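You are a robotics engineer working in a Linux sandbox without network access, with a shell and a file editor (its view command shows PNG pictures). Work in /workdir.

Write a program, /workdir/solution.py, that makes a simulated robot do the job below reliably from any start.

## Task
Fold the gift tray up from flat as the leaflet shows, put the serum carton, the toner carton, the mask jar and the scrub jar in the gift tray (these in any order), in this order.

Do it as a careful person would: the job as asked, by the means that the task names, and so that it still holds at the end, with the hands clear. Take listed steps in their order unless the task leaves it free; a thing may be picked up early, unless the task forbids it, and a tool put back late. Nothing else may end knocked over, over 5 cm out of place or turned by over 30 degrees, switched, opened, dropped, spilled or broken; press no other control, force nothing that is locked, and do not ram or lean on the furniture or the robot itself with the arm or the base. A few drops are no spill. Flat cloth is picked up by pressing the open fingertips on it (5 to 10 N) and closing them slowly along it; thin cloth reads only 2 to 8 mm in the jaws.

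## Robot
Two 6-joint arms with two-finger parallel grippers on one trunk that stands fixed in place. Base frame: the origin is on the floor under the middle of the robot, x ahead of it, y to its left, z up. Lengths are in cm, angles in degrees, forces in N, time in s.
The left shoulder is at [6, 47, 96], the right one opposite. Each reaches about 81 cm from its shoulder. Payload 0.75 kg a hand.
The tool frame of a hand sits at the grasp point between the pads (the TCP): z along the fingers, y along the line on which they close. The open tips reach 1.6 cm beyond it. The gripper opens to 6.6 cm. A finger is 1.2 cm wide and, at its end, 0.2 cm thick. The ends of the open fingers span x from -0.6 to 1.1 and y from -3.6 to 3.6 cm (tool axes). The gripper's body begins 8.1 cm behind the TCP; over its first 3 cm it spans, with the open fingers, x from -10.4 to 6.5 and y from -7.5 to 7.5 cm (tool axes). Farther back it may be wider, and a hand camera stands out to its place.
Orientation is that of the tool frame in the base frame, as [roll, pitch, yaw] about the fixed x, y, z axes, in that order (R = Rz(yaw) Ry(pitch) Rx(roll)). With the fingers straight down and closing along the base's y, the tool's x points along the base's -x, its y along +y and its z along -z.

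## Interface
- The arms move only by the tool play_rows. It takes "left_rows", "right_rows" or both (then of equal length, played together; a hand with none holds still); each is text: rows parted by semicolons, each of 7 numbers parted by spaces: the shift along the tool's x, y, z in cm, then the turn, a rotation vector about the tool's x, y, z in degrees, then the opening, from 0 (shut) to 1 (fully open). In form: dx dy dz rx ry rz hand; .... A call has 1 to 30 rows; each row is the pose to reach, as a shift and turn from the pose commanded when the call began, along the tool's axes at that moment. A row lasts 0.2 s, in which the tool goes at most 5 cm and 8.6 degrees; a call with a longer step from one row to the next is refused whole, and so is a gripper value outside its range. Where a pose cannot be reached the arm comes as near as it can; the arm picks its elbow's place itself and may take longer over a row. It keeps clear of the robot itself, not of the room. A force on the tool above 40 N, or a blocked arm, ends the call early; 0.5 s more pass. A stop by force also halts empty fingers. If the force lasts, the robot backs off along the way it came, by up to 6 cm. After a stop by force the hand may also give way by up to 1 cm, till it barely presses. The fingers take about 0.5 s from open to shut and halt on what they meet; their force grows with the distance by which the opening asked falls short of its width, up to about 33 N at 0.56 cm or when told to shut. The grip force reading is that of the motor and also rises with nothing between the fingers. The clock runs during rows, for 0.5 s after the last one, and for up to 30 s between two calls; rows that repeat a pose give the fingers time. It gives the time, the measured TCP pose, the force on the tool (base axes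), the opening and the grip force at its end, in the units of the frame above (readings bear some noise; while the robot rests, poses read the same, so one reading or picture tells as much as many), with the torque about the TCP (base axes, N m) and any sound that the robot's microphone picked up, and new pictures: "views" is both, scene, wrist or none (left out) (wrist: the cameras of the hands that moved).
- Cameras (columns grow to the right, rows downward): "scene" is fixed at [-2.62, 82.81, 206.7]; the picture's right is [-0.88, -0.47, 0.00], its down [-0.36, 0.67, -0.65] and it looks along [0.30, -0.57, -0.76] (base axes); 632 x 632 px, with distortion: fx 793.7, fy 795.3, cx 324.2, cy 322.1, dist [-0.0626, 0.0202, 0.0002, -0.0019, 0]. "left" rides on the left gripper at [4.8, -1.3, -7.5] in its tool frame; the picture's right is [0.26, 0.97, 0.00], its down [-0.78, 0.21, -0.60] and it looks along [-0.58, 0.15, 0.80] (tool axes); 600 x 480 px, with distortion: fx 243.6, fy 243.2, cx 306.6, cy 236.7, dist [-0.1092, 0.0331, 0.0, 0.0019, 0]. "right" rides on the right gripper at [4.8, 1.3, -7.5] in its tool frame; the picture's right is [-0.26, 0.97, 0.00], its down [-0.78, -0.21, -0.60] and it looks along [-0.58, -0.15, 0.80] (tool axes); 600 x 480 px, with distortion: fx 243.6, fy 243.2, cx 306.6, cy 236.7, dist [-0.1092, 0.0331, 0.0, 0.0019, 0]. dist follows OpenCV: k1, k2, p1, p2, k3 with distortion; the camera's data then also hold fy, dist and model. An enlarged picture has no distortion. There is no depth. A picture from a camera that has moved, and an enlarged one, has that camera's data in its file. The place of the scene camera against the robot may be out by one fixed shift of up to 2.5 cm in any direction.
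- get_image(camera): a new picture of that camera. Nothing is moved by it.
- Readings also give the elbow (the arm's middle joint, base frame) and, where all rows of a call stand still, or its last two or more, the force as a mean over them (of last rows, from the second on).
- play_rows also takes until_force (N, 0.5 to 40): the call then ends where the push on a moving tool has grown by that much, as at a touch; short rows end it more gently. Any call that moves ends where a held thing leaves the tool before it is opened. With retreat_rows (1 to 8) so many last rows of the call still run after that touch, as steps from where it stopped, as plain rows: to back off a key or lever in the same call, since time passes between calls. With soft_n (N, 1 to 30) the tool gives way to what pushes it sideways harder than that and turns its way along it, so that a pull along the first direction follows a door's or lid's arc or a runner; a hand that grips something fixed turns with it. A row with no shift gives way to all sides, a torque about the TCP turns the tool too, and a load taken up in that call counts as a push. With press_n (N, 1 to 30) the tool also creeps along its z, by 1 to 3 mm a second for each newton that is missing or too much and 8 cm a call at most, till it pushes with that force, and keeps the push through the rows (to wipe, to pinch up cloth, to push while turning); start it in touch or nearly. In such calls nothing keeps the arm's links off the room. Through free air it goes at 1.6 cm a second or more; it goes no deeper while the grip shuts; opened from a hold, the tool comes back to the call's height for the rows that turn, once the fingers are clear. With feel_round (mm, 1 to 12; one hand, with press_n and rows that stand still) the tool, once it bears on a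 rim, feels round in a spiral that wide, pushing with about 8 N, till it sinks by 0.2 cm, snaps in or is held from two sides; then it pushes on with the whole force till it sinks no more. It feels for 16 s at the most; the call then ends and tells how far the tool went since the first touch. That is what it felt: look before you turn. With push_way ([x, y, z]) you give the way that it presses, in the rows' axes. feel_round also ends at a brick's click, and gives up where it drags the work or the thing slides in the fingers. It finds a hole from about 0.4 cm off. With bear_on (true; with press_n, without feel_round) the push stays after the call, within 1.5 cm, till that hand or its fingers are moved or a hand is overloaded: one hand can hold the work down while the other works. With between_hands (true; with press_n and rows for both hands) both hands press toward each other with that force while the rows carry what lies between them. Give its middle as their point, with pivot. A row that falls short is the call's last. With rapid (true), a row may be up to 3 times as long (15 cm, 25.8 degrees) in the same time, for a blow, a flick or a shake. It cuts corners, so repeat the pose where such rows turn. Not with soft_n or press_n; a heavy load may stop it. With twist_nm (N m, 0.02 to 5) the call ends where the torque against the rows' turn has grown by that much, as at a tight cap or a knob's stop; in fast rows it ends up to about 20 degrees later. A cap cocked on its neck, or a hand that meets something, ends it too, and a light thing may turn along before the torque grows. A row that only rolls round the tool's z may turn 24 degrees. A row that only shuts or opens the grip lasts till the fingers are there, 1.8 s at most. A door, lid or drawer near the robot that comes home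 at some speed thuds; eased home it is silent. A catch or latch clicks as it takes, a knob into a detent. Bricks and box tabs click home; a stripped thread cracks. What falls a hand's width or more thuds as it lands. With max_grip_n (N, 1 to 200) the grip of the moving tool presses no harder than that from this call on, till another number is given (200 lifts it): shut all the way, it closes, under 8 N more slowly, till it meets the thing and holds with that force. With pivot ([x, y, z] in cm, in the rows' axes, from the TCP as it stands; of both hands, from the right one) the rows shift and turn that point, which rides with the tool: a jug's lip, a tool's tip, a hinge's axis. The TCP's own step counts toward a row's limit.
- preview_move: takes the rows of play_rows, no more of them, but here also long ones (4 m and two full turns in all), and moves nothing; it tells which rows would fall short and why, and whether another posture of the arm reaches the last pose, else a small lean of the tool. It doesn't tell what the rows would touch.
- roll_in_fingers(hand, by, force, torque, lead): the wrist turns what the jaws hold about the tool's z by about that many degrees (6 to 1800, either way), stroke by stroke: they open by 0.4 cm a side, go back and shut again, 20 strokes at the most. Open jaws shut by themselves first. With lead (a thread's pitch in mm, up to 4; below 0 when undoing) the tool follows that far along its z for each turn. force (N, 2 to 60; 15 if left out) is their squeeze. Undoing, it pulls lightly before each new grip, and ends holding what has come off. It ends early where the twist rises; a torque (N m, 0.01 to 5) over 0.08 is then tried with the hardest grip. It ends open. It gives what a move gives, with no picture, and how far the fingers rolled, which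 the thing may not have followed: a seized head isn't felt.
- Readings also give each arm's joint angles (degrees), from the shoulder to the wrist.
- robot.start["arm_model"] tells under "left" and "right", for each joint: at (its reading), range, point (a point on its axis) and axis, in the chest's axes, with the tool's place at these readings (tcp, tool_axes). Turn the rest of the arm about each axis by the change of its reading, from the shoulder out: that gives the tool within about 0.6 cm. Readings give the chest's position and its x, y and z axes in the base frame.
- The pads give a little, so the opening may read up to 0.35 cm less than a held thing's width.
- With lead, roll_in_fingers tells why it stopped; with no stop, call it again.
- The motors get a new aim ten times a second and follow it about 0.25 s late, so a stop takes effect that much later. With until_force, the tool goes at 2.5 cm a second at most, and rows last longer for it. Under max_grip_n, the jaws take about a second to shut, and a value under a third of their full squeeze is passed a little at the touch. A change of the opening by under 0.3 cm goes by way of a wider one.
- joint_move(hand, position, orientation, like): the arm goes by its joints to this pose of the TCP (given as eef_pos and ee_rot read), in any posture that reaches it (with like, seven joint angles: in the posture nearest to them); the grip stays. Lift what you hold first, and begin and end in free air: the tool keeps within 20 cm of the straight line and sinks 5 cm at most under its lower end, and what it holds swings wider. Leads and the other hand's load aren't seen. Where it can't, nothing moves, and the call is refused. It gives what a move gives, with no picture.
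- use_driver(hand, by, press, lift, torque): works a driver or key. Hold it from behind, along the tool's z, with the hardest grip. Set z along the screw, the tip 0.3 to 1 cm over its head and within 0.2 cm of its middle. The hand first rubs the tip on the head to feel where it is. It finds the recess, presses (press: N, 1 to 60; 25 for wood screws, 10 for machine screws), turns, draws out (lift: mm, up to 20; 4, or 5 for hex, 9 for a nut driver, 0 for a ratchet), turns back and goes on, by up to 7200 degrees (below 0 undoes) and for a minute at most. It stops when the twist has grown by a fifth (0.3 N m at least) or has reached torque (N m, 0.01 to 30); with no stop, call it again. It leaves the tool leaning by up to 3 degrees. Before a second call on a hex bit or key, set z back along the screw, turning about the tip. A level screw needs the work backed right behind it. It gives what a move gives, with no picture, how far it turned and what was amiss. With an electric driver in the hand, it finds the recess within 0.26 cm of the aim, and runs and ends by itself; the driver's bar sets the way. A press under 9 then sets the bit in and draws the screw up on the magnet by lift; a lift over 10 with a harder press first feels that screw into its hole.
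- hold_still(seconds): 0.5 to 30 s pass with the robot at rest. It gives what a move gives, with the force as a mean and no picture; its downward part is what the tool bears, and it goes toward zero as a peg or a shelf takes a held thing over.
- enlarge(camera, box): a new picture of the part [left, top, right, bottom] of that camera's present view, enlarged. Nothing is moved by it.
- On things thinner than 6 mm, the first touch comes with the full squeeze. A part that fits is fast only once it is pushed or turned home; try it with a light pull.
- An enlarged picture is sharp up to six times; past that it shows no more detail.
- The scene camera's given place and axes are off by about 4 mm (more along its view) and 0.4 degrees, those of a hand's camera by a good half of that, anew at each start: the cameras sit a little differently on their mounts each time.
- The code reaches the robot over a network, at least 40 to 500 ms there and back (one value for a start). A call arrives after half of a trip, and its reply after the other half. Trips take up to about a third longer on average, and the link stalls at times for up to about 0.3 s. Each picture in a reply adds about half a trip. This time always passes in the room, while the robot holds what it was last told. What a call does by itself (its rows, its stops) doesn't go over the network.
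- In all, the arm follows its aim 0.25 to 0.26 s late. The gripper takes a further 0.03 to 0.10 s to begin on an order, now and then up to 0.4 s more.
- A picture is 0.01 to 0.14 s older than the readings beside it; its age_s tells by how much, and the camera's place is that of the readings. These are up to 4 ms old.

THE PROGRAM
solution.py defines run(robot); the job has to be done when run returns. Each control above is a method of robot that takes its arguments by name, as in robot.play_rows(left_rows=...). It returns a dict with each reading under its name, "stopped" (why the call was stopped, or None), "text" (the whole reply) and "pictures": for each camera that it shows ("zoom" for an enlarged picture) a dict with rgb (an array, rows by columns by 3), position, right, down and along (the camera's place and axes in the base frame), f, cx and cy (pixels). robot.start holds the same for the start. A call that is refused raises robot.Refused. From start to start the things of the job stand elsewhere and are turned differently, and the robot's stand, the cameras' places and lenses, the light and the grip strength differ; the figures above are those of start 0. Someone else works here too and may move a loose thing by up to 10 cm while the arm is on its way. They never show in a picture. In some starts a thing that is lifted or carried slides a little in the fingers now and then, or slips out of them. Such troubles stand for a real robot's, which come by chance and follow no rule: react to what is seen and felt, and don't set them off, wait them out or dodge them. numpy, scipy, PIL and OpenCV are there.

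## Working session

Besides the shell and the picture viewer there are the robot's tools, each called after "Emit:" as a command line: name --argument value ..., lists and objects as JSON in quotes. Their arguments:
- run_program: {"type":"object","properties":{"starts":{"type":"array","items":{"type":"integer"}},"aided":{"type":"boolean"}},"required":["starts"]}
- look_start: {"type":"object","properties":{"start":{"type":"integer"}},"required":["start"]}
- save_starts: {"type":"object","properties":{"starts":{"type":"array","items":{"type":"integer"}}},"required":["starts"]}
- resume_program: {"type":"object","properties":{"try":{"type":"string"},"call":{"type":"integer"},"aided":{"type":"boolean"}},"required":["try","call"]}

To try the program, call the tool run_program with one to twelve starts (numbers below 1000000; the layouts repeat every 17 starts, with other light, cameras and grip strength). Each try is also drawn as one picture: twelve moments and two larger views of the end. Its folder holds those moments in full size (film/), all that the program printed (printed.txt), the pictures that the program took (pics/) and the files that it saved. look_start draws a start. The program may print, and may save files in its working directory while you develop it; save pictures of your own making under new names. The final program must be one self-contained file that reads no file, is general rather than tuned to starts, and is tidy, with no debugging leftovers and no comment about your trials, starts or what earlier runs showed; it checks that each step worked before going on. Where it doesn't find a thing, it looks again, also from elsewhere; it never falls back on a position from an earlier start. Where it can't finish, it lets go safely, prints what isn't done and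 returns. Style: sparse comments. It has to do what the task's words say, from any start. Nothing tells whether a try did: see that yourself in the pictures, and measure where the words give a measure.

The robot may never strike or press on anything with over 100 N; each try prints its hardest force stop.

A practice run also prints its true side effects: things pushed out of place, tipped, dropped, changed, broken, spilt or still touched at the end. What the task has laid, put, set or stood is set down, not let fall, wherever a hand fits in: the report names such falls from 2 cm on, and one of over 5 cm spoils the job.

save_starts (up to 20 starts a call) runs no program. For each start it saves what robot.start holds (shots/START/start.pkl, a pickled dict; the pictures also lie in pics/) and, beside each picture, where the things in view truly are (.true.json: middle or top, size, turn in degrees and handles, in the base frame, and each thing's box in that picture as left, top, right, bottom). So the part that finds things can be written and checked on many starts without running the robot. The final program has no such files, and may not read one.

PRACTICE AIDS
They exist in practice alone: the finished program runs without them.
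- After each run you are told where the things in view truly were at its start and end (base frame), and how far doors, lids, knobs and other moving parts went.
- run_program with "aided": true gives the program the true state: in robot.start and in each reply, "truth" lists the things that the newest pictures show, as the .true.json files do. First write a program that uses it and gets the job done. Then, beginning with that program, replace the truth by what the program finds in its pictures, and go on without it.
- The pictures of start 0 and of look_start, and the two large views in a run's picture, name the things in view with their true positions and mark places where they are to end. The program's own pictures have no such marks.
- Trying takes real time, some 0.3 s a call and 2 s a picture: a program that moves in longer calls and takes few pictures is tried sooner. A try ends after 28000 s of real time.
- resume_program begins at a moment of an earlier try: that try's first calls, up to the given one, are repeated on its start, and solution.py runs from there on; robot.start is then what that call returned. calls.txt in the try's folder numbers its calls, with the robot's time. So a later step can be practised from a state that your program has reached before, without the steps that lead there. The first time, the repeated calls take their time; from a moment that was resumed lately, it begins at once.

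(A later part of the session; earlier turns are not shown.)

Emit:
run_program --starts '[166,167,185,169,170,171,172,173,174,175,176,159]' --aided true

```text
start 166: the program ran to its end; ended at 895 s after 411 calls; force stops 0; side effects: none; picture: runs/098_start166/film.png
truly, at the start (base frame, cm): gift tray middle [39.0, -5.0, 74.9], turned -89.0 degrees; serum carton middle [43.3, 32.0, 76.4], turned -35.0 degrees; gift tray inside top [39.4, -5.0, 75.1], turned -89.0 degrees; toner carton middle [57.4, -1.1, 76.5], turned 132.0 degrees; mask jar middle [30.1, 36.4, 76.0], turned -174.0 degrees; scrub jar middle [31.5, -32.0, 76.8], turned -93.0 degrees; gift tray left inner wall middle [38.7, 15.9, 74.9], turned to 0.0 degrees (shut 90.0, open 0.0); gift tray left wall top middle [38.8, 13.0, 74.9], turned to 0.0 degrees (shut 90.0, open 0.0); gift tray left outer wall middle [38.8, 10.1, 74.9], turned to 0.0 degrees (shut 90.0, open 0.0); gift tray left front ear middle [29.2, 10.3, 74.9], turned to 0.0 degrees (shut 90.0, open 0.0); gift tray left back ear middle [48.4, 10.6, 74.9], turned to 0.0 degrees (shut 90.0, open 0.0); gift tray front wall middle [29.3, -5.1, 74.9], turned to 0.0 degrees (shut 90.0, open 0.0); gift tray right front ear middle [29.7, -20.6, 74.9], turned to 0.0 degrees (shut 90.0, open 0.0); blue work board middle [41.0, -5.0, 74.4], turned -89.0 degrees; gift tray right outer wall middle [39.2, -20.2, 74.9], turned to 0.0 degrees (shut 90.0, open 0.0); gift tray back wall middle [48.8, -4.9, 74.9], turned to 0.0 degrees (shut 90.0, open 0.0)
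truly, at the end (base frame, cm): gift tray middle [41.6, -3.6, 74.9], turned -85.0 degrees; serum carton middle [40.7, 3.7, 76.8], turned 5.0 degrees; gift tray inside top [42.0, -3.6, 75.1], turned -85.0 degrees; toner carton middle [42.2, -10.5, 76.8], turned 5.0 degrees; mask jar middle [38.7, -3.6, 77.1], turned 171.0 degrees; scrub jar middle [44.4, -3.0, 77.1], turned -86.0 degrees; gift tray right wall top middle [42.6, -15.8, 80.0], turned to 92.4 degrees (shut 90.0, open 0.0); gift tray left wall top middle [40.5, 8.6, 80.0], turned to 92.9 degrees (shut 90.0, open 0.0); gift tray right outer wall middle [42.7, -16.2, 77.5], turned to 89.5 degrees (shut 90.0, open 0.0); gift tray left outer wall middle [40.5, 9.0, 77.5], turned to 89.5 degrees (shut 90.0, open 0.0); gift tray right inner wall middle [42.6, -15.4, 77.5], turned to 86.8 degrees (shut 90.0, open 0.0); gift tray left inner wall middle [40.5, 8.2, 77.5], turned to 86.3 degrees (shut 90.0, open 0.0); gift tray front wall middle [34.5, -4.2, 77.5], turned to 91.2 degrees (shut 90.0, open 0.0); gift tray back wall middle [48.7, -3.0, 77.5], turned to 90.9 degrees (shut 90.0, open 0.0); blue work board middle [41.2, -5.0, 74.4], turned -89.0 degrees; leaflet middle [74.7, -23.8, 87.3], turned -91.0 degrees
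truly, parts that move: gift tray left inner wall turns from 90 (shut) to 0 (open) degrees: 0 at the start, 0 to 110.3 on the way, 86.3 at the end; gift tray left wall top turns from 90 (shut) to 0 (open) degrees: 0 at the start, 0 to 99.4 on the way, 92.9 at the end; gift tray left outer wall turns from 90 (shut) to 0 (open) degrees: 0 at the start, 0 to 90.5 on the way, 89.5 at the end; gift tray left front ear turns from 90 (shut) to 0 (open) degrees: 0 at the start, -69.6 to 166.7 on the way, 89.6 at the end; gift tray left back ear turns from 90 (shut) to 0 (open) degrees: 0 at the start, -78.8 to 163.5 on the way, 89.6 at the end; gift tray front wall turns from 90 (shut) to 0 (open) degrees: 0 at the start, 0 to 158.1 on the way, 91.2 at the end; gift tray right front ear turns from 90 (shut) to 0 (open) degrees: 0 at the start, -69.6 to 166.1 on the way, 89.6 at the end; gift tray right outer wall turns from 90 (shut) to 0 (open) degrees: 0 at the start, 0 to 90.5 on the way, 89.5 at the end
the left hand cannot reach [57.4 14.3 76.4]
retried: {'put the toner carton in the tray': 3}
The tray is folded and packed.

start 167: the program ran to its end; ended at 751 s after 394 calls; force stops 0; side effects: none; picture: runs/098_start167/film.png
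truly, at the start (base frame, cm): gift tray middle [45.8, -4.2, 74.9], turned -88.0 degrees; serum carton middle [60.1, 27.7, 76.5], turned 41.0 degrees; gift tray inside top [46.2, -4.2, 75.1], turned -88.0 degrees; toner carton middle [61.4, -34.0, 76.5], turned 122.0 degrees; mask jar middle [48.1, 26.3, 76.8], turned 167.0 degrees; scrub jar middle [35.3, -34.9, 76.8], turned -84.0 degrees; gift tray left front ear middle [35.6, 10.9, 74.9], turned to 0.0 degrees (shut 90.0, open 0.0); gift tray left wall top middle [45.0, 13.9, 74.9], turned to 0.0 degrees (shut 90.0, open 0.0); gift tray left inner wall middle [44.9, 16.7, 74.9], turned to 0.0 degrees (shut 90.0, open 0.0); gift tray left outer wall middle [45.1, 11.0, 74.9], turned to 0.0 degrees (shut 90.0, open 0.0); gift tray right front ear middle [36.8, -20.0, 74.9], turned to 0.0 degrees (shut 90.0, open 0.0); gift tray right outer wall middle [46.4, -19.3, 74.9], turned to 0.0 degrees (shut 90.0, open 0.0); gift tray right wall top middle [46.5, -22.2, 74.9], turned to 0.0 degrees (shut 90.0, open 0.0); gift tray right inner wall middle [46.6, -25.0, 74.9], turned to 0.0 degrees (shut 90.0, open 0.0); gift tray front wall middle [36.0, -4.6, 74.9], turned to 0.0 degrees (shut 90.0, open 0.0); gift tray left back ear middle [54.7, 11.6, 74.9], turned to 0.0 degrees (shut 90.0, open 0.0)
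truly, at the end (base frame, cm): gift tray middle [40.4, -1.9, 74.9], turned -90.0 degrees; serum carton middle [41.5, 5.9, 76.8], turned 3.0 degrees; gift tray inside top [40.8, -1.9, 75.1], turned -90.0 degrees; toner carton middle [40.9, -9.0, 76.8], turned -179.0 degrees; mask jar middle [39.0, -1.3, 77.1], turned 166.0 degrees; scrub jar middle [43.9, -2.2, 77.1], turned -80.0 degrees; gift tray right wall top middle [40.4, -14.1, 80.1], turned to 85.8 degrees (shut 90.0, open 0.0); gift tray left wall top middle [40.4, 10.4, 80.0], turned to 91.4 degrees (shut 90.0, open 0.0); gift tray right outer wall middle [40.4, -14.5, 77.5], turned to 89.4 degrees (shut 90.0, open 0.0); gift tray right inner wall middle [40.4, -13.8, 77.6], turned to 93.4 degrees (shut 90.0, open 0.0); gift tray left outer wall middle [40.4, 10.7, 77.5], turned to 89.4 degrees (shut 90.0, open 0.0); gift tray right back ear middle [44.5, -14.1, 77.6], turned to 89.6 degrees (shut 90.0, open 0.0); gift tray left inner wall middle [40.4, 10.0, 77.5], turned to 87.8 degrees (shut 90.0, open 0.0); gift tray right front ear middle [36.5, -14.1, 77.3], turned to 89.6 degrees (shut 90.0, open 0.0); gift tray left back ear middle [44.5, 10.4, 77.6], turned to 89.6 degrees (shut 90.0, open 0.0); gift tray back wall middle [47.7, -1.8, 77.5], turned to 86.1 degrees (shut 90.0, open 0.0)
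truly, parts that move: gift tray left front ear turns from 90 (shut) to 0 (open) degrees: 0 at the start, -77.4 to 160 on the way, 89.6 at the end; gift tray left wall top turns from 90 (shut) to 0 (open) degrees: 0 at the start, 0 to 99 on the way, 91.4 at the end; gift tray left inner wall turns from 90 (shut) to 0 (open) degrees: 0 at the start, 0 to 109.8 on the way, 87.8 at the end; gift tray left outer wall turns from 90 (shut) to 0 (open) degrees: 0 at the start, 0 to 90.5 on the way, 89.4 at the end; gift tray right front ear turns from 90 (shut) to 0 (open) degrees: 0 at the start, -77.4 to 162.2 on the way, 89.6 at the end; gift tray right outer wall turns from 90 (shut) to 0 (open) degrees: 0 at the start, 0 to 90.5 on the way, 89.4 at the end; gift tray right wall top turns from 90 (shut) to 0 (open) degrees: 0 at the start, 0 to 99.9 on the way, 85.8 at the end; gift tray right inner wall turns from 90 (shut) to 0 (open) degrees: 0 at the start, 0 to 110.7 on the way, 93.4 at the end
retried: {}
The tray is folded and packed.

start 185: the program ran to its end; ended at 725 s after 384 calls; force stops 0; side effects: none; picture: runs/098_start185/film.png
truly, at the start (base frame, cm): gift tray middle [46.1, 6.9, 74.9], turned -91.0 degrees; serum carton middle [48.4, 44.5, 76.4], turned -94.0 degrees; gift tray inside top [46.5, 6.9, 75.1], turned -91.0 degrees; toner carton middle [49.9, -23.4, 76.5], turned 117.0 degrees; mask jar middle [63.6, 28.7, 76.8], turned -133.0 degrees; scrub jar middle [62.2, -13.6, 76.8], turned -41.0 degrees; gift tray left inner wall middle [46.5, 27.7, 74.9], turned to 0.0 degrees (shut 90.0, open 0.0); gift tray left wall top middle [46.4, 24.9, 74.9], turned to 0.0 degrees (shut 90.0, open 0.0); gift tray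 left outer wall middle [46.4, 22.0, 74.9], turned to 0.0 degrees (shut 90.0, open 0.0); gift tray left front ear middle [36.8, 22.5, 74.9], turned to 0.0 degrees (shut 90.0, open 0.0); gift tray left back ear middle [56.0, 22.1, 74.9], turned to 0.0 degrees (shut 90.0, open 0.0); gift tray right front ear middle [36.3, -8.4, 74.9], turned to 0.0 degrees (shut 90.0, open 0.0); gift tray front wall middle [36.4, 7.0, 74.9], turned to 0.0 degrees (shut 90.0, open 0.0); gift tray right outer wall middle [45.9, -8.3, 74.9], turned to 0.0 degrees (shut 90.0, open 0.0); gift tray right wall top middle [45.8, -11.2, 74.9], turned to 0.0 degrees (shut 90.0, open 0.0); gift tray right inner wall middle [45.8, -14.0, 74.9], turned to 0.0 degrees (shut 90.0, open 0.0)
truly, at the end (base frame, cm): gift tray middle [42.6, 7.5, 74.9], turned -91.0 degrees; serum carton middle [42.8, 15.2, 76.8], turned 179.0 degrees; gift tray inside top [43.0, 7.5, 75.1], turned -91.0 degrees; toner carton middle [42.9, 0.2, 76.8], turned 0.0 degrees; mask jar middle [40.6, 8.1, 77.1], turned -134.0 degrees; scrub jar middle [46.1, 7.9, 77.1], turned -2.0 degrees; gift tray left wall top middle [42.8, 19.8, 80.0], turned to 91.8 degrees (shut 90.0, open 0.0); gift tray right wall top middle [42.4, -4.7, 80.0], turned to 92.8 degrees (shut 90.0, open 0.0); gift tray left outer wall middle [42.8, 20.1, 77.5], turned to 89.5 degrees (shut 90.0, open 0.0); gift tray left inner wall middle [42.8, 19.4, 77.5], turned to 87.4 degrees (shut 90.0, open 0.0); gift tray right outer wall middle [42.4, -5.1, 77.5], turned to 89.5 degrees (shut 90.0, open 0.0); gift tray right inner wall middle [42.4, -4.4, 77.5], turned to 86.4 degrees (shut 90.0, open 0.0); gift tray front wall middle [35.5, 7.7, 77.5], turned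 to 91.4 degrees (shut 90.0, open 0.0); gift tray back wall middle [49.8, 7.4, 77.5], turned to 89.9 degrees (shut 90.0, open 0.0); blue work board middle [48.2, 6.9, 74.4], turned -91.0 degrees; leaflet middle [78.9, 31.0, 87.3], turned -90.0 degrees
truly, parts that move: gift tray left inner wall turns from 90 (shut) to 0 (open) degrees: 0 at the start, 0 to 110.2 on the way, 87.4 at the end; gift tray left wall top turns from 90 (shut) to 0 (open) degrees: 0 at the start, 0 to 100 on the way, 91.8 at the end; gift tray left outer wall turns from 90 (shut) to 0 (open) degrees: 0 at the start, 0 to 90.5 on the way, 89.5 at the end; gift tray left front ear turns from 90 (shut) to 0 (open) degrees: 0 at the start, -74.4 to 166.6 on the way, 89.6 at the end; gift tray left back ear turns from 90 (shut) to 0 (open) degrees: 0 at the start, -77.1 to 162.1 on the way, 89.6 at the end; gift tray right front ear turns from 90 (shut) to 0 (open) degrees: 0 at the start, -74.4 to 169.7 on the way, 89.6 at the end; gift tray front wall turns from 90 (shut) to 0 (open) degrees: 0 at the start, -1.3 to 159.6 on the way, 91.4 at the end; gift tray right outer wall turns from 90 (shut) to 0 (open) degrees: 0 at the start, 0 to 90.5 on the way, 89.5 at the end
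retried: {'clear the toner carton away': 2}
The tray is folded and packed.

start 169: the program ran to its end; ended at 648 s after 358 calls; force stops 0; side effects: none; picture: runs/098_start169/film.png
truly, at the start (base frame, cm): gift tray middle [43.8, -9.3, 74.9], turned -89.0 degrees; serum carton middle [41.3, 32.9, 75.7], turned -177.0 degrees; gift tray inside top [44.2, -9.3, 75.1], turned -89.0 degrees; toner carton middle [60.9, -30.5, 76.5], turned -88.0 degrees; mask jar middle [31.8, 21.2, 76.8], turned 28.0 degrees; scrub jar middle [61.0, -40.9, 76.8], turned 49.0 degrees; gift tray left front ear middle [34.1, 6.0, 74.9], turned to 0.0 degrees (shut 90.0, open 0.0); pink face cloth middle [38.7, -59.6, 76.0]; gift tray left inner wall middle [43.6, 11.6, 74.9], turned to 0.0 degrees (shut 90.0, open 0.0); gift tray left wall top middle [43.6, 8.7, 74.9], turned to 0.0 degrees (shut 90.0, open 0.0); gift tray left outer wall middle [43.7, 5.9, 74.9], turned to 0.0 degrees (shut 90.0, open 0.0); panel lamp button middle [17.0, -97.0, 118.4], slid to -0.0 (shut 0.0, open 0.3); gift tray left back ear middle [53.3, 6.2, 74.9], turned to 0.0 degrees (shut 90.0, open 0.0); gift tray front wall middle [34.1, -9.4, 74.9], turned to 0.0 degrees (shut 90.0, open 0.0); blue work board middle [45.8, -9.3, 74.4], turned -89.0 degrees; teal face cloth middle [58.7, -59.5, 75.8]
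truly, at the end (base frame, cm): gift tray middle [39.4, -8.5, 74.9], turned -88.0 degrees; serum carton middle [39.5, -1.2, 76.8], turned -179.0 degrees; gift tray inside top [39.8, -8.5, 75.1], turned -88.0 degrees; toner carton middle [39.6, -15.2, 76.8], turned 2.0 degrees; mask jar middle [36.9, -8.9, 77.1], turned 28.0 degrees; scrub jar middle [42.3, -7.9, 77.1], turned 51.0 degrees; gift tray right wall top middle [39.8, -20.7, 80.0], turned to 90.7 degrees (shut 90.0, open 0.0); gift tray left wall top middle [39.0, 3.8, 80.0], turned to 92.2 degrees (shut 90.0, open 0.0); gift tray right outer wall middle [39.8, -21.1, 77.5], turned to 89.4 degrees (shut 90.0, open 0.0); gift tray left outer wall middle [39.0, 4.1, 77.5], turned to 89.4 degrees (shut 90.0, open 0.0); gift tray right inner wall middle [39.8, -20.4, 77.5], turned to 88.5 degrees (shut 90.0, open 0.0); gift tray left inner wall middle [39.0, 3.4, 77.5], turned to 87.0 degrees (shut 90.0, open 0.0); gift tray right front ear middle [35.7, -20.9, 77.6], turned to 89.6 degrees (shut 90.0, open 0.0); gift tray left front ear middle [34.9, 3.6, 77.6], turned to 89.6 degrees (shut 90.0, open 0.0); gift tray front wall middle [32.1, -8.7, 77.5], turned to 86.8 degrees (shut 90.0, open 0.0); gift tray back wall middle [46.5, -8.2, 77.5], turned to 90.8 degrees (shut 90.0, open 0.0)
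truly, parts that move: gift tray left front ear turns from 90 (shut) to 0 (open) degrees: 0 at the start, -36.8 to 170.6 on the way, 89.6 at the end; gift tray left inner wall turns from 90 (shut) to 0 (open) degrees: 0 at the start, 0 to 110.4 on the way, 87 at the end; gift tray left wall top turns from 90 (shut) to 0 (open) degrees: 0 at the start, -0.1 to 99.2 on the way, 92.2 at the end; gift tray left outer wall turns from 90 (shut) to 0 (open) degrees: 0 at the start, 0 to 90.5 on the way, 89.4 at the end; panel lamp button slides from 0 (shut) to 3 (open) mm: -0 at the start, -0 to -0 on the way, -0 at the end; gift tray left back ear turns from 90 (shut) to 0 (open) degrees: 0 at the start, -78.9 to 164.4 on the way, 89.6 at the end; gift tray front wall turns from 90 (shut) to 0 (open) degrees: 0 at the start, -0.4 to 149.1 on the way, 86.8 at the end; gift tray right outer wall turns from 90 (shut) to 0 (open) degrees: 0 at the start, 0 to 90.5 on the way, 89.4 at the end
retried: {}
The tray is folded and packed.

start 170: the program ran to its end; ended at 739 s after 420 calls; force stops 0; side effects: none; picture: runs/098_start170/film.png
truly, at the start (base frame, cm): gift tray middle [51.9, 1.5, 74.9], turned -90.0 degrees; serum carton middle [58.6, 28.7, 76.5], turned 174.0 degrees; gift tray inside top [52.3, 1.5, 75.1], turned -90.0 degrees; toner carton middle [66.9, -30.9, 76.5], turned 141.0 degrees; mask jar middle [57.6, 35.9, 76.8], turned 168.0 degrees; scrub jar middle [41.6, -23.2, 76.8], turned 66.0 degrees; gift tray left front ear middle [42.3, 16.9, 74.9], turned to 0.0 degrees (shut 90.0, open 0.0); gift tray left wall top middle [51.8, 19.6, 74.9], turned to 0.0 degrees (shut 90.0, open 0.0); gift tray left inner wall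 middle [51.8, 22.4, 74.9], turned to 0.0 degrees (shut 90.0, open 0.0); gift tray left outer wall middle [51.8, 16.7, 74.9], turned to 0.0 degrees (shut 90.0, open 0.0); gift tray front wall middle [42.2, 1.5, 74.9], turned to 0.0 degrees (shut 90.0, open 0.0); gift tray right front ear middle [42.4, -13.9, 74.9], turned to 0.0 degrees (shut 90.0, open 0.0); gift tray left back ear middle [61.4, 17.0, 74.9], turned to 0.0 degrees (shut 90.0, open 0.0); blue work board middle [53.9, 1.6, 74.4], turned -90.0 degrees; gift tray right outer wall middle [52.0, -13.6, 74.9], turned to 0.0 degrees (shut 90.0, open 0.0); gift tray right wall top middle [52.0, -16.5, 74.9], turned to 0.0 degrees (shut 90.0, open 0.0)
truly, at the end (base frame, cm): gift tray middle [42.2, 2.0, 74.9], turned -89.0 degrees; serum carton middle [42.3, 9.1, 76.8], turned -178.0 degrees; gift tray inside top [42.6, 2.0, 75.1], turned -89.0 degrees; toner carton middle [43.1, -5.2, 76.8], turned -178.0 degrees; mask jar middle [45.5, 1.9, 77.1], turned 167.0 degrees; scrub jar middle [40.1, 2.3, 77.1], turned 67.0 degrees; gift tray right wall top middle [42.4, -10.3, 80.0], turned to 93.8 degrees (shut 90.0, open 0.0); gift tray left wall top middle [41.9, 14.2, 80.0], turned to 92.7 degrees (shut 90.0, open 0.0); gift tray right outer wall middle [42.4, -10.6, 77.5], turned to 89.5 degrees (shut 90.0, open 0.0); gift tray left outer wall middle [41.9, 14.6, 77.5], turned to 89.5 degrees (shut 90.0, open 0.0); gift tray right inner wall middle [42.4, -9.9, 77.5], turned to 85.4 degrees (shut 90.0, open 0.0); gift tray left inner wall middle [41.9, 13.9, 77.5], turned to 86.5 degrees (shut 90.0, open 0.0); gift tray right back ear middle [46.4, -10.2, 77.4], turned to 89.6 degrees (shut 90.0, open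 0.0); gift tray front wall middle [35.1, 1.8, 77.5], turned to 91.4 degrees (shut 90.0, open 0.0); gift tray back wall middle [49.3, 2.1, 77.5], turned to 89.9 degrees (shut 90.0, open 0.0); blue work board middle [54.0, 1.5, 74.4], turned -90.0 degrees
truly, parts that move: gift tray left front ear turns from 90 (shut) to 0 (open) degrees: 0 at the start, -75.5 to 162.9 on the way, 89.6 at the end; gift tray left wall top turns from 90 (shut) to 0 (open) degrees: 0 at the start, 0 to 99.4 on the way, 92.7 at the end; gift tray left inner wall turns from 90 (shut) to 0 (open) degrees: 0 at the start, 0 to 109.3 on the way, 86.5 at the end; gift tray left outer wall turns from 90 (shut) to 0 (open) degrees: 0 at the start, 0 to 90.5 on the way, 89.5 at the end; gift tray front wall turns from 90 (shut) to 0 (open) degrees: 0 at the start, -3.5 to 159.9 on the way, 91.4 at the end; gift tray right front ear turns from 90 (shut) to 0 (open) degrees: 0 at the start, -75.5 to 164.2 on the way, 89.6 at the end; gift tray left back ear turns from 90 (shut) to 0 (open) degrees: 0 at the start, -78.9 to 165.3 on the way, 89.6 at the end; gift tray right outer wall turns from 90 (shut) to 0 (open) degrees: 0 at the start, 0 to 90.5 on the way, 89.5 at the end
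retried: {}
The tray is folded and packed.

start 171: the program ran to its end; ended at 688 s after 376 calls; force stops 0; side effects: none; picture: runs/098_start171/film.png
truly, at the start (base frame, cm): gift tray middle [45.1, 3.4, 74.9], turned -89.0 degrees; serum carton middle [58.5, 36.5, 76.5], turned -46.0 degrees; gift tray inside top [45.5, 3.4, 75.1], turned -89.0 degrees; toner carton middle [59.6, -27.9, 76.5], turned -76.0 degrees; mask jar middle [46.7, 41.1, 76.4], turned -160.0 degrees; scrub jar middle [34.1, -22.1, 76.8], turned 171.0 degrees; gift tray left front ear middle [35.2, 18.7, 74.9], turned to 0.0 degrees (shut 90.0, open 0.0); gift tray left wall top middle [44.7, 21.5, 74.9], turned to -0.0 degrees (shut 90.0, open 0.0); gift tray left inner wall middle [44.7, 24.3, 74.9], turned to -0.0 degrees (shut 90.0, open 0.0); gift tray left outer wall middle [44.8, 18.6, 74.9], turned to 0.0 degrees (shut 90.0, open 0.0); gift tray front wall middle [35.4, 3.3, 74.9], turned to 0.0 degrees (shut 90.0, open 0.0); gift tray left back ear middle [54.4, 19.0, 74.9], turned to 0.0 degrees (shut 90.0, open 0.0); blue work board middle [47.1, 3.5, 74.4], turned -89.0 degrees; gift tray right front ear middle [35.8, -12.2, 74.9], turned to 0.0 degrees (shut 90.0, open 0.0); gift tray back wall middle [54.8, 3.6, 74.9], turned to -0.0 degrees (shut 90.0, open 0.0); gift tray right outer wall middle [45.4, -11.7, 74.9], turned to 0.0 degrees (shut 90.0, open 0.0)
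truly, at the end (base frame, cm): gift tray middle [40.9, 3.7, 74.9], turned -87.0 degrees; serum carton middle [41.1, 11.0, 76.8], turned 4.0 degrees; gift tray inside top [41.3, 3.7, 75.1], turned -87.0 degrees; toner carton middle [41.6, -3.5, 76.8], turned 3.0 degrees; mask jar middle [44.0, 3.8, 77.1], turned -154.0 degrees; scrub jar middle [38.5, 3.7, 77.1], turned 174.0 degrees; gift tray left wall top middle [40.4, 16.0, 80.0], turned to 93.0 degrees (shut 90.0, open 0.0); gift tray right wall top middle [41.5, -8.6, 80.0], turned to 93.7 degrees (shut 90.0, open 0.0); gift tray left outer wall middle [40.3, 16.3, 77.5], turned to 89.5 degrees (shut 90.0, open 0.0); gift tray right outer wall middle [41.5, -8.9, 77.5], turned to 89.5 degrees (shut 90.0, open 0.0); gift tray left inner wall middle [40.4, 15.6, 77.5], turned to 86.2 degrees (shut 90.0, open 0.0); gift tray right inner wall middle [41.5, -8.2, 77.5], turned to 85.5 degrees (shut 90.0, open 0.0); gift tray left back ear middle [44.3, 16.1, 77.3], turned to 89.6 degrees (shut 90.0, open 0.0); gift tray front wall middle [33.8, 3.4, 77.5], turned to 91.4 degrees (shut 90.0, open 0.0); gift tray back wall middle [48.0, 4.0, 77.5], turned to 90.8 degrees (shut 90.0, open 0.0); blue work board middle [47.2, 3.5, 74.4], turned -89.0 degrees
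truly, parts that move: gift tray left front ear turns from 90 (shut) to 0 (open) degrees: 0 at the start, -76.9 to 168.2 on the way, 89.6 at the end; gift tray left wall top turns from 90 (shut) to 0 (open) degrees: -0 at the start, -0.1 to 99.3 on the way, 93 at the end; gift tray left inner wall turns from 90 (shut) to 0 (open) degrees: -0 at the start, -0 to 109.4 on the way, 86.2 at the end; gift tray left outer wall turns from 90 (shut) to 0 (open) degrees: 0 at the start, 0 to 90.5 on the way, 89.5 at the end; gift tray front wall turns from 90 (shut) to 0 (open) degrees: 0 at the start, -1.1 to 160.3 on the way, 91.4 at the end; gift tray left back ear turns from 90 (shut) to 0 (open) degrees: 0 at the start, -78.9 to 164.8 on the way, 89.6 at the end; gift tray right front ear turns from 90 (shut) to 0 (open) degrees: 0 at the start, -76.9 to 165.1 on the way, 89.6 at the end; gift tray back wall turns from 90 (shut) to 0 (open) degrees: -0 at the start, -0.1 to 161 on the way, 90.8 at the end
retried: {}
The tray is folded and packed.

start 172: the program ran to its end; ended at 651 s after 363 calls; force stops 0; side effects: none; picture: runs/098_start172/film.png
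truly, at the start (base frame, cm): gift tray middle [50.0, 5.8, 74.9], turned -90.0 degrees; serum carton middle [64.5, 36.3, 76.5], turned -25.0 degrees; toner carton middle [62.3, -28.4, 76.5], turned 155.0 degrees; mask jar middle [52.9, 42.6, 76.6], turned 169.0 degrees; scrub jar middle [38.5, -29.7, 76.8], turned 110.0 degrees; gift tray right front ear middle [40.4, -9.6, 74.9], turned to 0.0 degrees (shut 90.0, open 0.0); gift tray right inner wall middle [50.0, -15.1, 74.9], turned to -0.0 degrees (shut 90.0, open 0.0); gift tray right wall top middle [50.0, -12.2, 74.9], turned to -0.0 degrees (shut 90.0, open 0.0); gift tray right outer wall middle [50.0, -9.4, 74.9], turned to 0.0 degrees (shut 90.0, open 0.0); gift tray left front ear middle [40.4, 21.2, 74.9], turned to 0.0 degrees (shut 90.0, open 0.0); gift tray left wall top middle [50.0, 23.8, 74.9], turned to -0.0 degrees (shut 90.0, open 0.0); gift tray left outer wall middle [50.0, 20.9, 74.9], turned to 0.0 degrees (shut 90.0, open 0.0); gift tray left inner wall middle [50.0, 26.7, 74.9], turned to -0.0 degrees (shut 90.0, open 0.0); gift tray right back ear middle [59.6, -9.6, 74.9], turned to 0.0 degrees (shut 90.0, open 0.0); gift tray front wall middle [40.3, 5.8, 74.9], turned to -0.0 degrees (shut 90.0, open 0.0); blue work board middle [52.0, 5.8, 74.4], turned -90.0 degrees
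truly, at the end (base frame, cm): gift tray middle [40.2, 5.0, 74.9], turned -94.0 degrees; serum carton middle [41.2, 11.7, 76.8], turned -8.0 degrees; gift tray inside top [40.6, 5.0, 75.1], turned -94.0 degrees; toner carton middle [40.0, -2.2, 76.8], turned 176.0 degrees; mask jar middle [43.5, 4.6, 77.1], turned 166.0 degrees; scrub jar middle [37.7, 5.3, 77.1], turned 105.0 degrees; gift tray right wall top middle [39.2, -7.2, 80.0], turned to 93.5 degrees (shut 90.0, open 0.0); gift tray left wall top middle [41.1, 17.3, 80.0], turned to 92.8 degrees (shut 90.0, open 0.0); gift tray right outer wall middle [39.2, -7.5, 77.5], turned to 89.5 degrees (shut 90.0, open 0.0); gift tray left outer wall middle [41.1, 17.6, 77.5], turned to 89.5 degrees (shut 90.0, open 0.0); gift tray right inner wall middle [39.2, -6.8, 77.5], turned to 85.7 degrees (shut 90.0, open 0.0); gift tray left inner wall middle [41.1, 16.9, 77.5], turned to 86.4 degrees (shut 90.0, open 0.0); gift tray right back ear middle [43.2, -7.5, 77.4], turned to 89.6 degrees (shut 90.0, open 0.0); gift tray front wall middle [33.1, 5.6, 77.5], turned to 91.4 degrees (shut 90.0, open 0.0); gift tray back wall middle [47.3, 4.5, 77.5], turned to 89.1 degrees (shut 90.0, open 0.0); blue work board middle [52.1, 5.8, 74.4], turned -90.0 degrees
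truly, parts that move: gift tray right front ear turns from 90 (shut) to 0 (open) degrees: 0 at the start, -72.3 to 172 on the way, 89.6 at the end; gift tray right inner wall turns from 90 (shut) to 0 (open) degrees: -0 at the start, -0 to 111.2 on the way, 85.7 at the end; gift tray right wall top turns from 90 (shut) to 0 (open) degrees: -0 at the start, -0 to 99.4 on the way, 93.5 at the end; gift tray right outer wall turns from 90 (shut) to 0 (open) degrees: 0 at the start, 0 to 90.5 on the way, 89.5 at the end; gift tray left front ear turns from 90 (shut) to 0 (open) degrees: 0 at the start, -72.3 to 172 on the way, 89.6 at the end; gift tray left wall top turns from 90 (shut) to 0 (open) degrees: -0 at the start, -0 to 100.2 on the way, 92.8 at the end; gift tray left outer wall turns from 90 (shut) to 0 (open) degrees: 0 at the start, 0 to 90.5 on the way, 89.5 at the end; gift tray left inner wall turns from 90 (shut) to 0 (open) degrees: -0 at the start, -0 to 110.6 on the way, 86.4 at the end
retried: {}
The tray is folded and packed.

start 173: the program ran to its end; ended at 881 s after 427 calls; force stops 0; side effects: none; picture: runs/098_start173/film.png
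truly, at the start (base frame, cm): gift tray middle [50.0, -3.4, 74.9], turned -91.0 degrees; serum carton middle [67.0, 19.7, 76.5], turned 68.0 degrees; gift tray inside top [50.4, -3.4, 75.1], turned -91.0 degrees; toner carton middle [61.4, -32.9, 76.5], turned 122.0 degrees; mask jar middle [41.1, 29.2, 76.8], turned 154.0 degrees; scrub jar middle [37.3, -32.6, 76.8], turned -24.0 degrees; gift tray right front ear middle [40.1, -18.6, 74.9], turned to 0.0 degrees (shut 90.0, open 0.0); gift tray left front ear middle [40.7, 12.2, 74.9], turned to 0.0 degrees (shut 90.0, open 0.0); gift tray right inner wall middle [49.5, -24.3, 74.9], turned to 0.0 degrees (shut 90.0, open 0.0); gift tray right wall top middle [49.6, -21.4, 74.9], turned to 0.0 degrees (shut 90.0, open 0.0); gift tray right outer wall middle [49.7, -18.6, 74.9], turned to 0.0 degrees (shut 90.0, open 0.0); gift tray left outer wall middle [50.3, 11.7, 74.9], turned to 0.0 degrees (shut 90.0, open 0.0); gift tray front wall middle [40.3, -3.2, 74.9], turned to 0.0 degrees (shut 90.0, open 0.0); gift tray left wall top middle [50.4, 14.6, 74.9], turned to 0.0 degrees (shut 90.0, open 0.0); gift tray left inner wall middle [50.4, 17.5, 74.9], turned to 0.0 degrees (shut 90.0, open 0.0); gift tray right back ear middle [59.2, -19.0, 74.9], turned to 0.0 degrees (shut 90.0, open 0.0)
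truly, at the end (base frame, cm): gift tray middle [39.4, -4.3, 74.9], turned -90.0 degrees; serum carton middle [40.0, 2.9, 76.8], turned -1.0 degrees; gift tray inside top [39.8, -4.3, 75.1], turned -90.0 degrees; toner carton middle [39.7, -11.9, 76.8], turned 180.0 degrees; mask jar middle [36.9, -4.5, 77.1], turned 153.0 degrees; scrub jar middle [42.5, -4.5, 77.1], turned -26.0 degrees; gift tray left wall top middle [39.3, 8.0, 80.0], turned to 92.5 degrees (shut 90.0, open 0.0); gift tray right wall top middle [39.4, -16.5, 80.0], turned to 91.4 degrees (shut 90.0, open 0.0); gift tray left outer wall middle [39.3, 8.3, 77.5], turned to 89.5 degrees (shut 90.0, open 0.0); gift tray right outer wall middle [39.4, -16.9, 77.5], turned to 89.5 degrees (shut 90.0, open 0.0); gift tray left inner wall middle [39.3, 7.6, 77.5], turned to 86.7 degrees (shut 90.0, open 0.0); gift tray right inner wall middle [39.4, -16.2, 77.5], turned to 87.8 degrees (shut 90.0, open 0.0); gift tray right back ear middle [43.3, -16.5, 77.3], turned to 89.6 degrees (shut 90.0, open 0.0); gift tray front wall middle [32.3, -4.3, 77.5], turned to 91.4 degrees (shut 90.0, open 0.0); gift tray back wall middle [46.5, -4.2, 77.5], turned to 90.8 degrees (shut 90.0, open 0.0); blue work board middle [52.0, -3.5, 74.4], turned -91.0 degrees
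truly, parts that move: gift tray right front ear turns from 90 (shut) to 0 (open) degrees: 0 at the start, -75.8 to 167.5 on the way, 89.6 at the end; gift tray left front ear turns from 90 (shut) to 0 (open) degrees: 0 at the start, -75.8 to 172 on the way, 89.6 at the end; gift tray right inner wall turns from 90 (shut) to 0 (open) degrees: 0 at the start, 0 to 109.8 on the way, 87.8 at the end; gift tray right wall top turns from 90 (shut) to 0 (open) degrees: 0 at the start, 0 to 99.6 on the way, 91.4 at the end; gift tray right outer wall turns from 90 (shut) to 0 (open) degrees: 0 at the start, 0 to 90.5 on the way, 89.5 at the end; gift tray left outer wall turns from 90 (shut) to 0 (open) degrees: 0 at the start, 0 to 90.5 on the way, 89.5 at the end; gift tray front wall turns from 90 (shut) to 0 (open) degrees: 0 at the start, -3.2 to 160 on the way, 91.4 at the end; gift tray left wall top turns from 90 (shut) to 0 (open) degrees: 0 at the start, 0 to 99.4 on the way, 92.5 at the end
retried: {'clear the toner carton away': 2}
The tray is folded and packed.

start 174: the program ran to its end; ended at 663 s after 371 calls; force stops 0; side effects: none; picture: runs/098_start174/film.png
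truly, at the start (base frame, cm): gift tray middle [39.2, 6.2, 74.9], turned -88.0 degrees; serum carton middle [29.0, 41.6, 76.5], turned 84.0 degrees; gift tray inside top [39.6, 6.2, 75.1], turned -88.0 degrees; toner carton middle [32.0, -27.8, 76.5], turned -112.0 degrees; mask jar middle [55.9, 26.7, 76.8], turned 121.0 degrees; scrub jar middle [57.7, -3.8, 76.8], turned -161.0 degrees; gift tray right front ear middle [30.1, -9.5, 74.9], turned to 0.0 degrees (shut 90.0, open 0.0); gift tray right outer wall middle [39.6, -9.0, 74.9], turned to 0.0 degrees (shut 90.0, open 0.0); gift tray right wall top middle [39.7, -11.9, 74.9], turned to 0.0 degrees (shut 90.0, open 0.0); gift tray right inner wall middle [39.8, -14.7, 74.9], turned to 0.0 degrees (shut 90.0, open 0.0); gift tray front wall middle [29.5, 5.9, 74.9], turned to 0.0 degrees (shut 90.0, open 0.0); gift tray right back ear middle [49.2, -9.0, 74.9], turned to 0.0 degrees (shut 90.0, open 0.0); blue work board middle [41.2, 6.2, 74.4], turned -88.0 degrees; gift tray left inner wall middle [38.7, 27.0, 74.9], turned to 0.0 degrees (shut 90.0, open 0.0); gift tray left wall top middle [38.7, 24.2, 74.9], turned to 0.0 degrees (shut 90.0, open 0.0); gift tray left outer wall middle [38.8, 21.3, 74.9], turned to 0.0 degrees (shut 90.0, open 0.0)
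truly, at the end (base frame, cm): gift tray middle [36.3, 4.4, 74.9], turned -96.0 degrees; serum carton middle [37.0, 11.1, 76.8], turned -7.0 degrees; gift tray inside top [36.7, 4.4, 75.1], turned -96.0 degrees; toner carton middle [35.9, -2.7, 76.8], turned 175.0 degrees; mask jar middle [39.1, 3.5, 77.1], turned 115.0 degrees; scrub jar middle [33.5, 5.0, 77.1], turned -164.0 degrees; gift tray right wall top middle [35.0, -7.8, 80.0], turned to 93.2 degrees (shut 90.0, open 0.0); gift tray left wall top middle [37.6, 16.6, 80.1], turned to 89.7 degrees (shut 90.0, open 0.0); gift tray right outer wall middle [35.0, -8.1, 77.5], turned to 89.5 degrees (shut 90.0, open 0.0); gift tray right inner wall middle [35.1, -7.4, 77.5], turned to 86.0 degrees (shut 90.0, open 0.0); gift tray left outer wall middle [37.7, 17.0, 77.5], turned to 89.4 degrees (shut 90.0, open 0.0); gift tray left inner wall middle [37.6, 16.3, 77.5], turned to 89.5 degrees (shut 90.0, open 0.0); gift tray right front ear middle [31.0, -7.3, 77.4], turned to 89.6 degrees (shut 90.0, open 0.0); gift tray left front ear middle [33.6, 17.0, 77.4], turned to 89.6 degrees (shut 90.0, open 0.0); gift tray front wall middle [29.2, 5.2, 77.5], turned to 88.9 degrees (shut 90.0, open 0.0); gift tray back wall middle [43.4, 3.7, 77.5], turned to 90.3 degrees (shut 90.0, open 0.0)
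truly, parts that move: gift tray right front ear turns from 90 (shut) to 0 (open) degrees: 0 at the start, -71.1 to 172 on the way, 89.6 at the end; gift tray right outer wall turns from 90 (shut) to 0 (open) degrees: 0 at the start, -0.1 to 90.5 on the way, 89.5 at the end; gift tray right wall top turns from 90 (shut) to 0 (open) degrees: 0 at the start, 0 to 98.6 on the way, 93.2 at the end; gift tray right inner wall turns from 90 (shut) to 0 (open) degrees: 0 at the start, 0 to 109.4 on the way, 86 at the end; gift tray front wall turns from 90 (shut) to 0 (open) degrees: 0 at the start, 0 to 158.6 on the way, 88.9 at the end; gift tray right back ear turns from 90 (shut) to 0 (open) degrees: 0 at the start, -78.9 to 161.4 on the way, 89.6 at the end; gift tray left inner wall turns from 90 (shut) to 0 (open) degrees: 0 at the start, 0 to 109.3 on the way, 89.5 at the end; gift tray left wall top turns from 90 (shut) to 0 (open) degrees: 0 at the start, 0 to 99.4 on the way, 89.7 at the end
retried: {}
The tray is folded and packed.

start 175: the program ran to its end; ended at 730 s after 356 calls; force stops 0; side effects: none; picture: runs/098_start175/film.png
truly, at the start (base frame, cm): gift tray middle [39.6, -3.1, 74.9], turned -91.0 degrees; serum carton middle [40.7, 34.6, 76.2], turned -3.0 degrees; gift tray inside top [40.0, -3.2, 75.1], turned -91.0 degrees; toner carton middle [56.2, -12.9, 76.5], turned -84.0 degrees; mask jar middle [52.8, 22.7, 76.8], turned 162.0 degrees; scrub jar middle [43.4, -34.9, 76.8], turned 140.0 degrees; gift tray right outer wall middle [39.4, -18.3, 74.9], turned to 0.0 degrees (shut 90.0, open 0.0); gift tray right wall top middle [39.4, -21.2, 74.9], turned to -0.0 degrees (shut 90.0, open 0.0); gift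 tray left inner wall middle [40.0, 17.7, 74.9], turned to -0.0 degrees (shut 90.0, open 0.0); gift tray right inner wall middle [39.3, -24.0, 74.9], turned to -0.0 degrees (shut 90.0, open 0.0); gift tray left wall top middle [39.9, 14.9, 74.9], turned to -0.0 degrees (shut 90.0, open 0.0); gift tray right front ear middle [29.8, -18.4, 74.9], turned to 0.0 degrees (shut 90.0, open 0.0); gift tray left outer wall middle [39.9, 12.0, 74.9], turned to 0.0 degrees (shut 90.0, open 0.0); gift tray left front ear middle [30.3, 12.4, 74.9], turned to 0.0 degrees (shut 90.0, open 0.0); gift tray right back ear middle [49.0, -18.7, 74.9], turned to 0.0 degrees (shut 90.0, open 0.0); gift tray left back ear middle [49.5, 12.1, 74.9], turned to 0.0 degrees (shut 90.0, open 0.0)
truly, at the end (base frame, cm): gift tray middle [39.4, -2.4, 74.9], turned -91.0 degrees; serum carton middle [39.4, 4.9, 76.8], turned -2.0 degrees; gift tray inside top [39.8, -2.4, 75.1], turned -91.0 degrees; toner carton middle [39.5, -9.2, 76.8], turned -178.0 degrees; mask jar middle [36.4, -2.4, 77.1], turned 161.0 degrees; scrub jar middle [41.8, -2.0, 77.1], turned 138.0 degrees; gift tray right wall top middle [39.2, -14.7, 80.0], turned to 92.7 degrees (shut 90.0, open 0.0); gift tray left wall top middle [39.6, 9.8, 80.0], turned to 92.4 degrees (shut 90.0, open 0.0); gift tray right outer wall middle [39.2, -15.0, 77.5], turned to 89.5 degrees (shut 90.0, open 0.0); gift tray left outer wall middle [39.6, 10.2, 77.5], turned to 89.5 degrees (shut 90.0, open 0.0); gift tray right inner wall middle [39.2, -14.3, 77.5], turned to 86.5 degrees (shut 90.0, open 0.0); gift tray left inner wall middle [39.6, 9.4, 77.5], turned to 86.8 degrees (shut 90.0, open 0.0); gift tray front wall middle [32.3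, -2.3, 77.5], turned to 91.4 degrees (shut 90.0, open 0.0); gift tray back wall middle [46.5, -2.5, 77.5], turned to 91.5 degrees (shut 90.0, open 0.0); blue work board middle [41.7, -3.2, 74.4], turned -91.0 degrees; leaflet middle [73.9, 21.0, 87.3], turned -90.0 degrees
truly, parts that move: gift tray right outer wall turns from 90 (shut) to 0 (open) degrees: 0 at the start, 0 to 90.5 on the way, 89.5 at the end; gift tray right wall top turns from 90 (shut) to 0 (open) degrees: -0 at the start, -0 to 99.7 on the way, 92.7 at the end; gift tray left inner wall turns from 90 (shut) to 0 (open) degrees: -0 at the start, -0 to 110.5 on the way, 86.8 at the end; gift tray right inner wall turns from 90 (shut) to 0 (open) degrees: -0 at the start, -0 to 110 on the way, 86.5 at the end; gift tray left wall top turns from 90 (shut) to 0 (open) degrees: -0 at the start, -0 to 99.8 on the way, 92.4 at the end; gift tray right front ear turns from 90 (shut) to 0 (open) degrees: 0 at the start, -71.9 to 169 on the way, 89.6 at the end; gift tray left outer wall turns from 90 (shut) to 0 (open) degrees: 0 at the start, 0 to 90.5 on the way, 89.5 at the end; gift tray left front ear turns from 90 (shut) to 0 (open) degrees: 0 at the start, -71.9 to 169.8 on the way, 89.6 at the end
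retried: {}
The tray is folded and packed.

start 176: the program ran to its end; ended at 792 s after 392 calls; force stops 0; side effects: none; picture: runs/098_start176/film.png
truly, at the start (base frame, cm): gift tray middle [46.1, -2.9, 74.9], turned -88.0 degrees; serum carton middle [55.9, 25.2, 76.5], turned -95.0 degrees; gift tray inside top [46.5, -2.8, 75.1], turned -88.0 degrees; toner carton middle [63.0, -16.7, 76.5], turned -97.0 degrees; mask jar middle [43.8, 24.1, 76.8], turned -99.0 degrees; gift tray left front ear middle [36.0, 12.2, 74.9], turned to 0.0 degrees (shut 90.0, open 0.0); gift tray left wall top middle [45.5, 15.2, 74.9], turned to 0.0 degrees (shut 90.0, open 0.0); gift tray left outer wall middle [45.6, 12.3, 74.9], turned to 0.0 degrees (shut 90.0, open 0.0); gift tray left inner wall middle [45.4, 18.0, 74.9], turned to 0.0 degrees (shut 90.0, open 0.0); gift tray right front ear middle [37.0, -18.6, 74.9], turned to 0.0 degrees (shut 90.0, open 0.0); gift tray front wall middle [36.4, -3.2, 74.9], turned to 0.0 degrees (shut 90.0, open 0.0); gift tray right outer wall middle [46.6, -18.0, 74.9], turned to 0.0 degrees (shut 90.0, open 0.0); gift tray right wall top middle [46.7, -20.9, 74.9], turned to 0.0 degrees (shut 90.0, open 0.0); gift tray right inner wall middle [46.8, -23.7, 74.9], turned to 0.0 degrees (shut 90.0, open 0.0); gift tray left back ear middle [55.1, 12.9, 74.9], turned to 0.0 degrees (shut 90.0, open 0.0); blue work board middle [48.1, -2.8, 74.4], turned -88.0 degrees
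truly, at the end (base frame, cm): gift tray middle [38.1, -0.4, 74.9], turned -84.0 degrees; serum carton middle [36.8, 7.1, 76.8], turned -170.0 degrees; gift tray inside top [38.5, -0.3, 75.1], turned -84.0 degrees; toner carton middle [38.8, -6.3, 76.8], turned -171.0 degrees; mask jar middle [35.7, 0.4, 77.1], turned -95.0 degrees; scrub jar middle [40.5, 0.8, 77.1], turned 119.0 degrees; gift tray left wall top middle [36.8, 11.8, 80.0], turned to 92.2 degrees (shut 90.0, open 0.0); gift tray right wall top middle [39.4, -12.6, 80.0], turned to 92.5 degrees (shut 90.0, open 0.0); gift tray left outer wall middle [36.7, 12.1, 77.5], turned to 89.5 degrees (shut 90.0, open 0.0); gift tray left inner wall middle [36.8, 11.4, 77.5], turned to 87.0 degrees (shut 90.0, open 0.0); gift tray right outer wall middle [39.4, -12.9, 77.5], turned to 89.5 degrees (shut 90.0, open 0.0); gift tray right inner wall middle [39.4, -12.2, 77.5], turned to 86.7 degrees (shut 90.0, open 0.0); gift tray right back ear middle [43.3, -12.2, 77.4], turned to 89.6 degrees (shut 90.0, open 0.0); gift tray front wall middle [31.0, -1.2, 77.5], turned to 91.4 degrees (shut 90.0, open 0.0); gift tray back wall middle [45.2, 0.4, 77.5], turned to 90.3 degrees (shut 90.0, open 0.0); blue work board middle [48.2, -2.8, 74.4], turned -88.0 degrees
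truly, parts that move: gift tray left front ear turns from 90 (shut) to 0 (open) degrees: 0 at the start, -73.6 to 172 on the way, 89.6 at the end; gift tray left wall top turns from 90 (shut) to 0 (open) degrees: 0 at the start, 0 to 99.7 on the way, 92.2 at the end; gift tray left outer wall turns from 90 (shut) to 0 (open) degrees: 0 at the start, 0 to 90.5 on the way, 89.5 at the end; gift tray left inner wall turns from 90 (shut) to 0 (open) degrees: 0 at the start, 0 to 110.8 on the way, 87 at the end; gift tray right front ear turns from 90 (shut) to 0 (open) degrees: 0 at the start, -73.6 to 170.4 on the way, 89.6 at the end; gift tray front wall turns from 90 (shut) to 0 (open) degrees: 0 at the start, -2.5 to 159.3 on the way, 91.4 at the end; gift tray right outer wall turns from 90 (shut) to 0 (open) degrees: 0 at the start, 0 to 90.5 on the way, 89.5 at the end; gift tray right wall top turns from 90 (shut) to 0 (open) degrees: 0 at the start, -0.1 to 99.4 on the way, 92.5 at the end
retried: {}
The tray is folded and packed.

start 159: the program ran to its end; ended at 777 s after 428 calls; force stops 1, the hardest at 40 N; side effects: none; picture: runs/098_start159/film.png
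truly, at the start (base frame, cm): gift tray middle [46.1, -2.9, 74.9], turned -88.0 degrees; serum carton middle [55.9, 25.2, 76.5], turned -95.0 degrees; gift tray inside top [46.5, -2.9, 75.1], turned -88.0 degrees; toner carton middle [63.0, -16.7, 76.5], turned -97.0 degrees; mask jar middle [43.8, 24.1, 76.8], turned -99.0 degrees; scrub jar middle [50.7, -37.8, 76.8], turned 113.0 degrees; gift tray right front ear middle [37.0, -18.6, 74.9], turned to 0.0 degrees (shut 90.0, open 0.0); gift tray right wall top middle [46.7, -20.9, 74.9], turned to 0.0 degrees (shut 90.0, open 0.0); gift tray right outer wall middle [46.6, -18.0, 74.9], turned to 0.0 degrees (shut 90.0, open 0.0); gift tray right inner wall middle [46.8, -23.7, 74.9], turned to 0.0 degrees (shut 90.0, open 0.0); gift tray left front ear middle [36.0, 12.2, 74.9], turned to 0.0 degrees (shut 90.0, open 0.0); gift tray front wall middle [36.4, -3.2, 74.9], turned to 0.0 degrees (shut 90.0, open 0.0); gift tray right back ear middle [56.2, -18.0, 74.9], turned to 0.0 degrees (shut 90.0, open 0.0); gift tray left outer wall middle [45.6, 12.3, 74.9], turned to 0.0 degrees (shut 90.0, open 0.0); blue work board middle [48.1, -2.8, 74.4], turned -88.0 degrees; gift tray left wall top middle [45.5, 15.1, 74.9], turned to 0.0 degrees (shut 90.0, open 0.0)
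truly, at the end (base frame, cm): gift tray middle [39.7, -1.5, 74.9], turned -90.0 degrees; serum carton middle [40.0, 6.0, 76.8], turned 2.0 degrees; gift tray inside top [40.1, -1.5, 75.1], turned -90.0 degrees; toner carton middle [39.5, -7.5, 76.8], turned -177.0 degrees; mask jar middle [37.3, 0.1, 77.1], turned -99.0 degrees; scrub jar middle [42.1, -0.6, 77.1], turned 113.0 degrees; gift tray left wall top middle [39.8, 10.8, 80.0], turned to 93.0 degrees (shut 90.0, open 0.0); gift tray right wall top middle [39.6, -13.8, 80.0], turned to 93.1 degrees (shut 90.0, open 0.0); gift tray left outer wall middle [39.8, 11.1, 77.5], turned to 89.5 degrees (shut 90.0, open 0.0); gift tray left inner wall middle [39.8, 10.4, 77.5], turned to 86.2 degrees (shut 90.0, open 0.0); gift tray right outer wall middle [39.6, -14.1, 77.5], turned to 89.5 degrees (shut 90.0, open 0.0); gift tray right inner wall middle [39.6, -13.4, 77.5], turned to 86.1 degrees (shut 90.0, open 0.0); gift tray front wall middle [32.6, -1.4, 77.5], turned to 91.4 degrees (shut 90.0, open 0.0); gift tray back wall middle [46.8, -1.6, 77.5], turned to 91.4 degrees (shut 90.0, open 0.0); blue work board middle [48.2, -2.8, 74.4], turned -88.0 degrees; leaflet middle [78.9, 21.0, 87.3], turned -90.0 degrees
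truly, parts that move: gift tray right front ear turns from 90 (shut) to 0 (open) degrees: 0 at the start, -76.2 to 172 on the way, 89.6 at the end; gift tray right wall top turns from 90 (shut) to 0 (open) degrees: 0 at the start, -0.1 to 99.5 on the way, 93.1 at the end; gift tray right outer wall turns from 90 (shut) to 0 (open) degrees: 0 at the start, 0 to 90.9 on the way, 89.5 at the end; gift tray right inner wall turns from 90 (shut) to 0 (open) degrees: 0 at the start, 0 to 109.2 on the way, 86.1 at the end; gift tray left front ear turns from 90 (shut) to 0 (open) degrees: 0 at the start, -76.2 to 168.2 on the way, 89.6 at the end; gift tray front wall turns from 90 (shut) to 0 (open) degrees: 0 at the start, -3.7 to 160.1 on the way, 91.4 at the end; gift tray right back ear turns from 90 (shut) to 0 (open) degrees: 0 at the start, -78.5 to 162.5 on the way, 89.6 at the end; gift tray left outer wall turns from 90 (shut) to 0 (open) degrees: 0 at the start, 0 to 90.5 on the way, 89.5 at the end
stopped in row 12 (left hand): the force on the tool passed its limit at 40 N (the readings are from after the
stopped in row 6 (left hand): the held thing left the tool; the commanded pose is now the measured one
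retried: {'fold in the left front ear': 2, 'put the serum carton in the tray': 2}
The tray is folded and packed.
```

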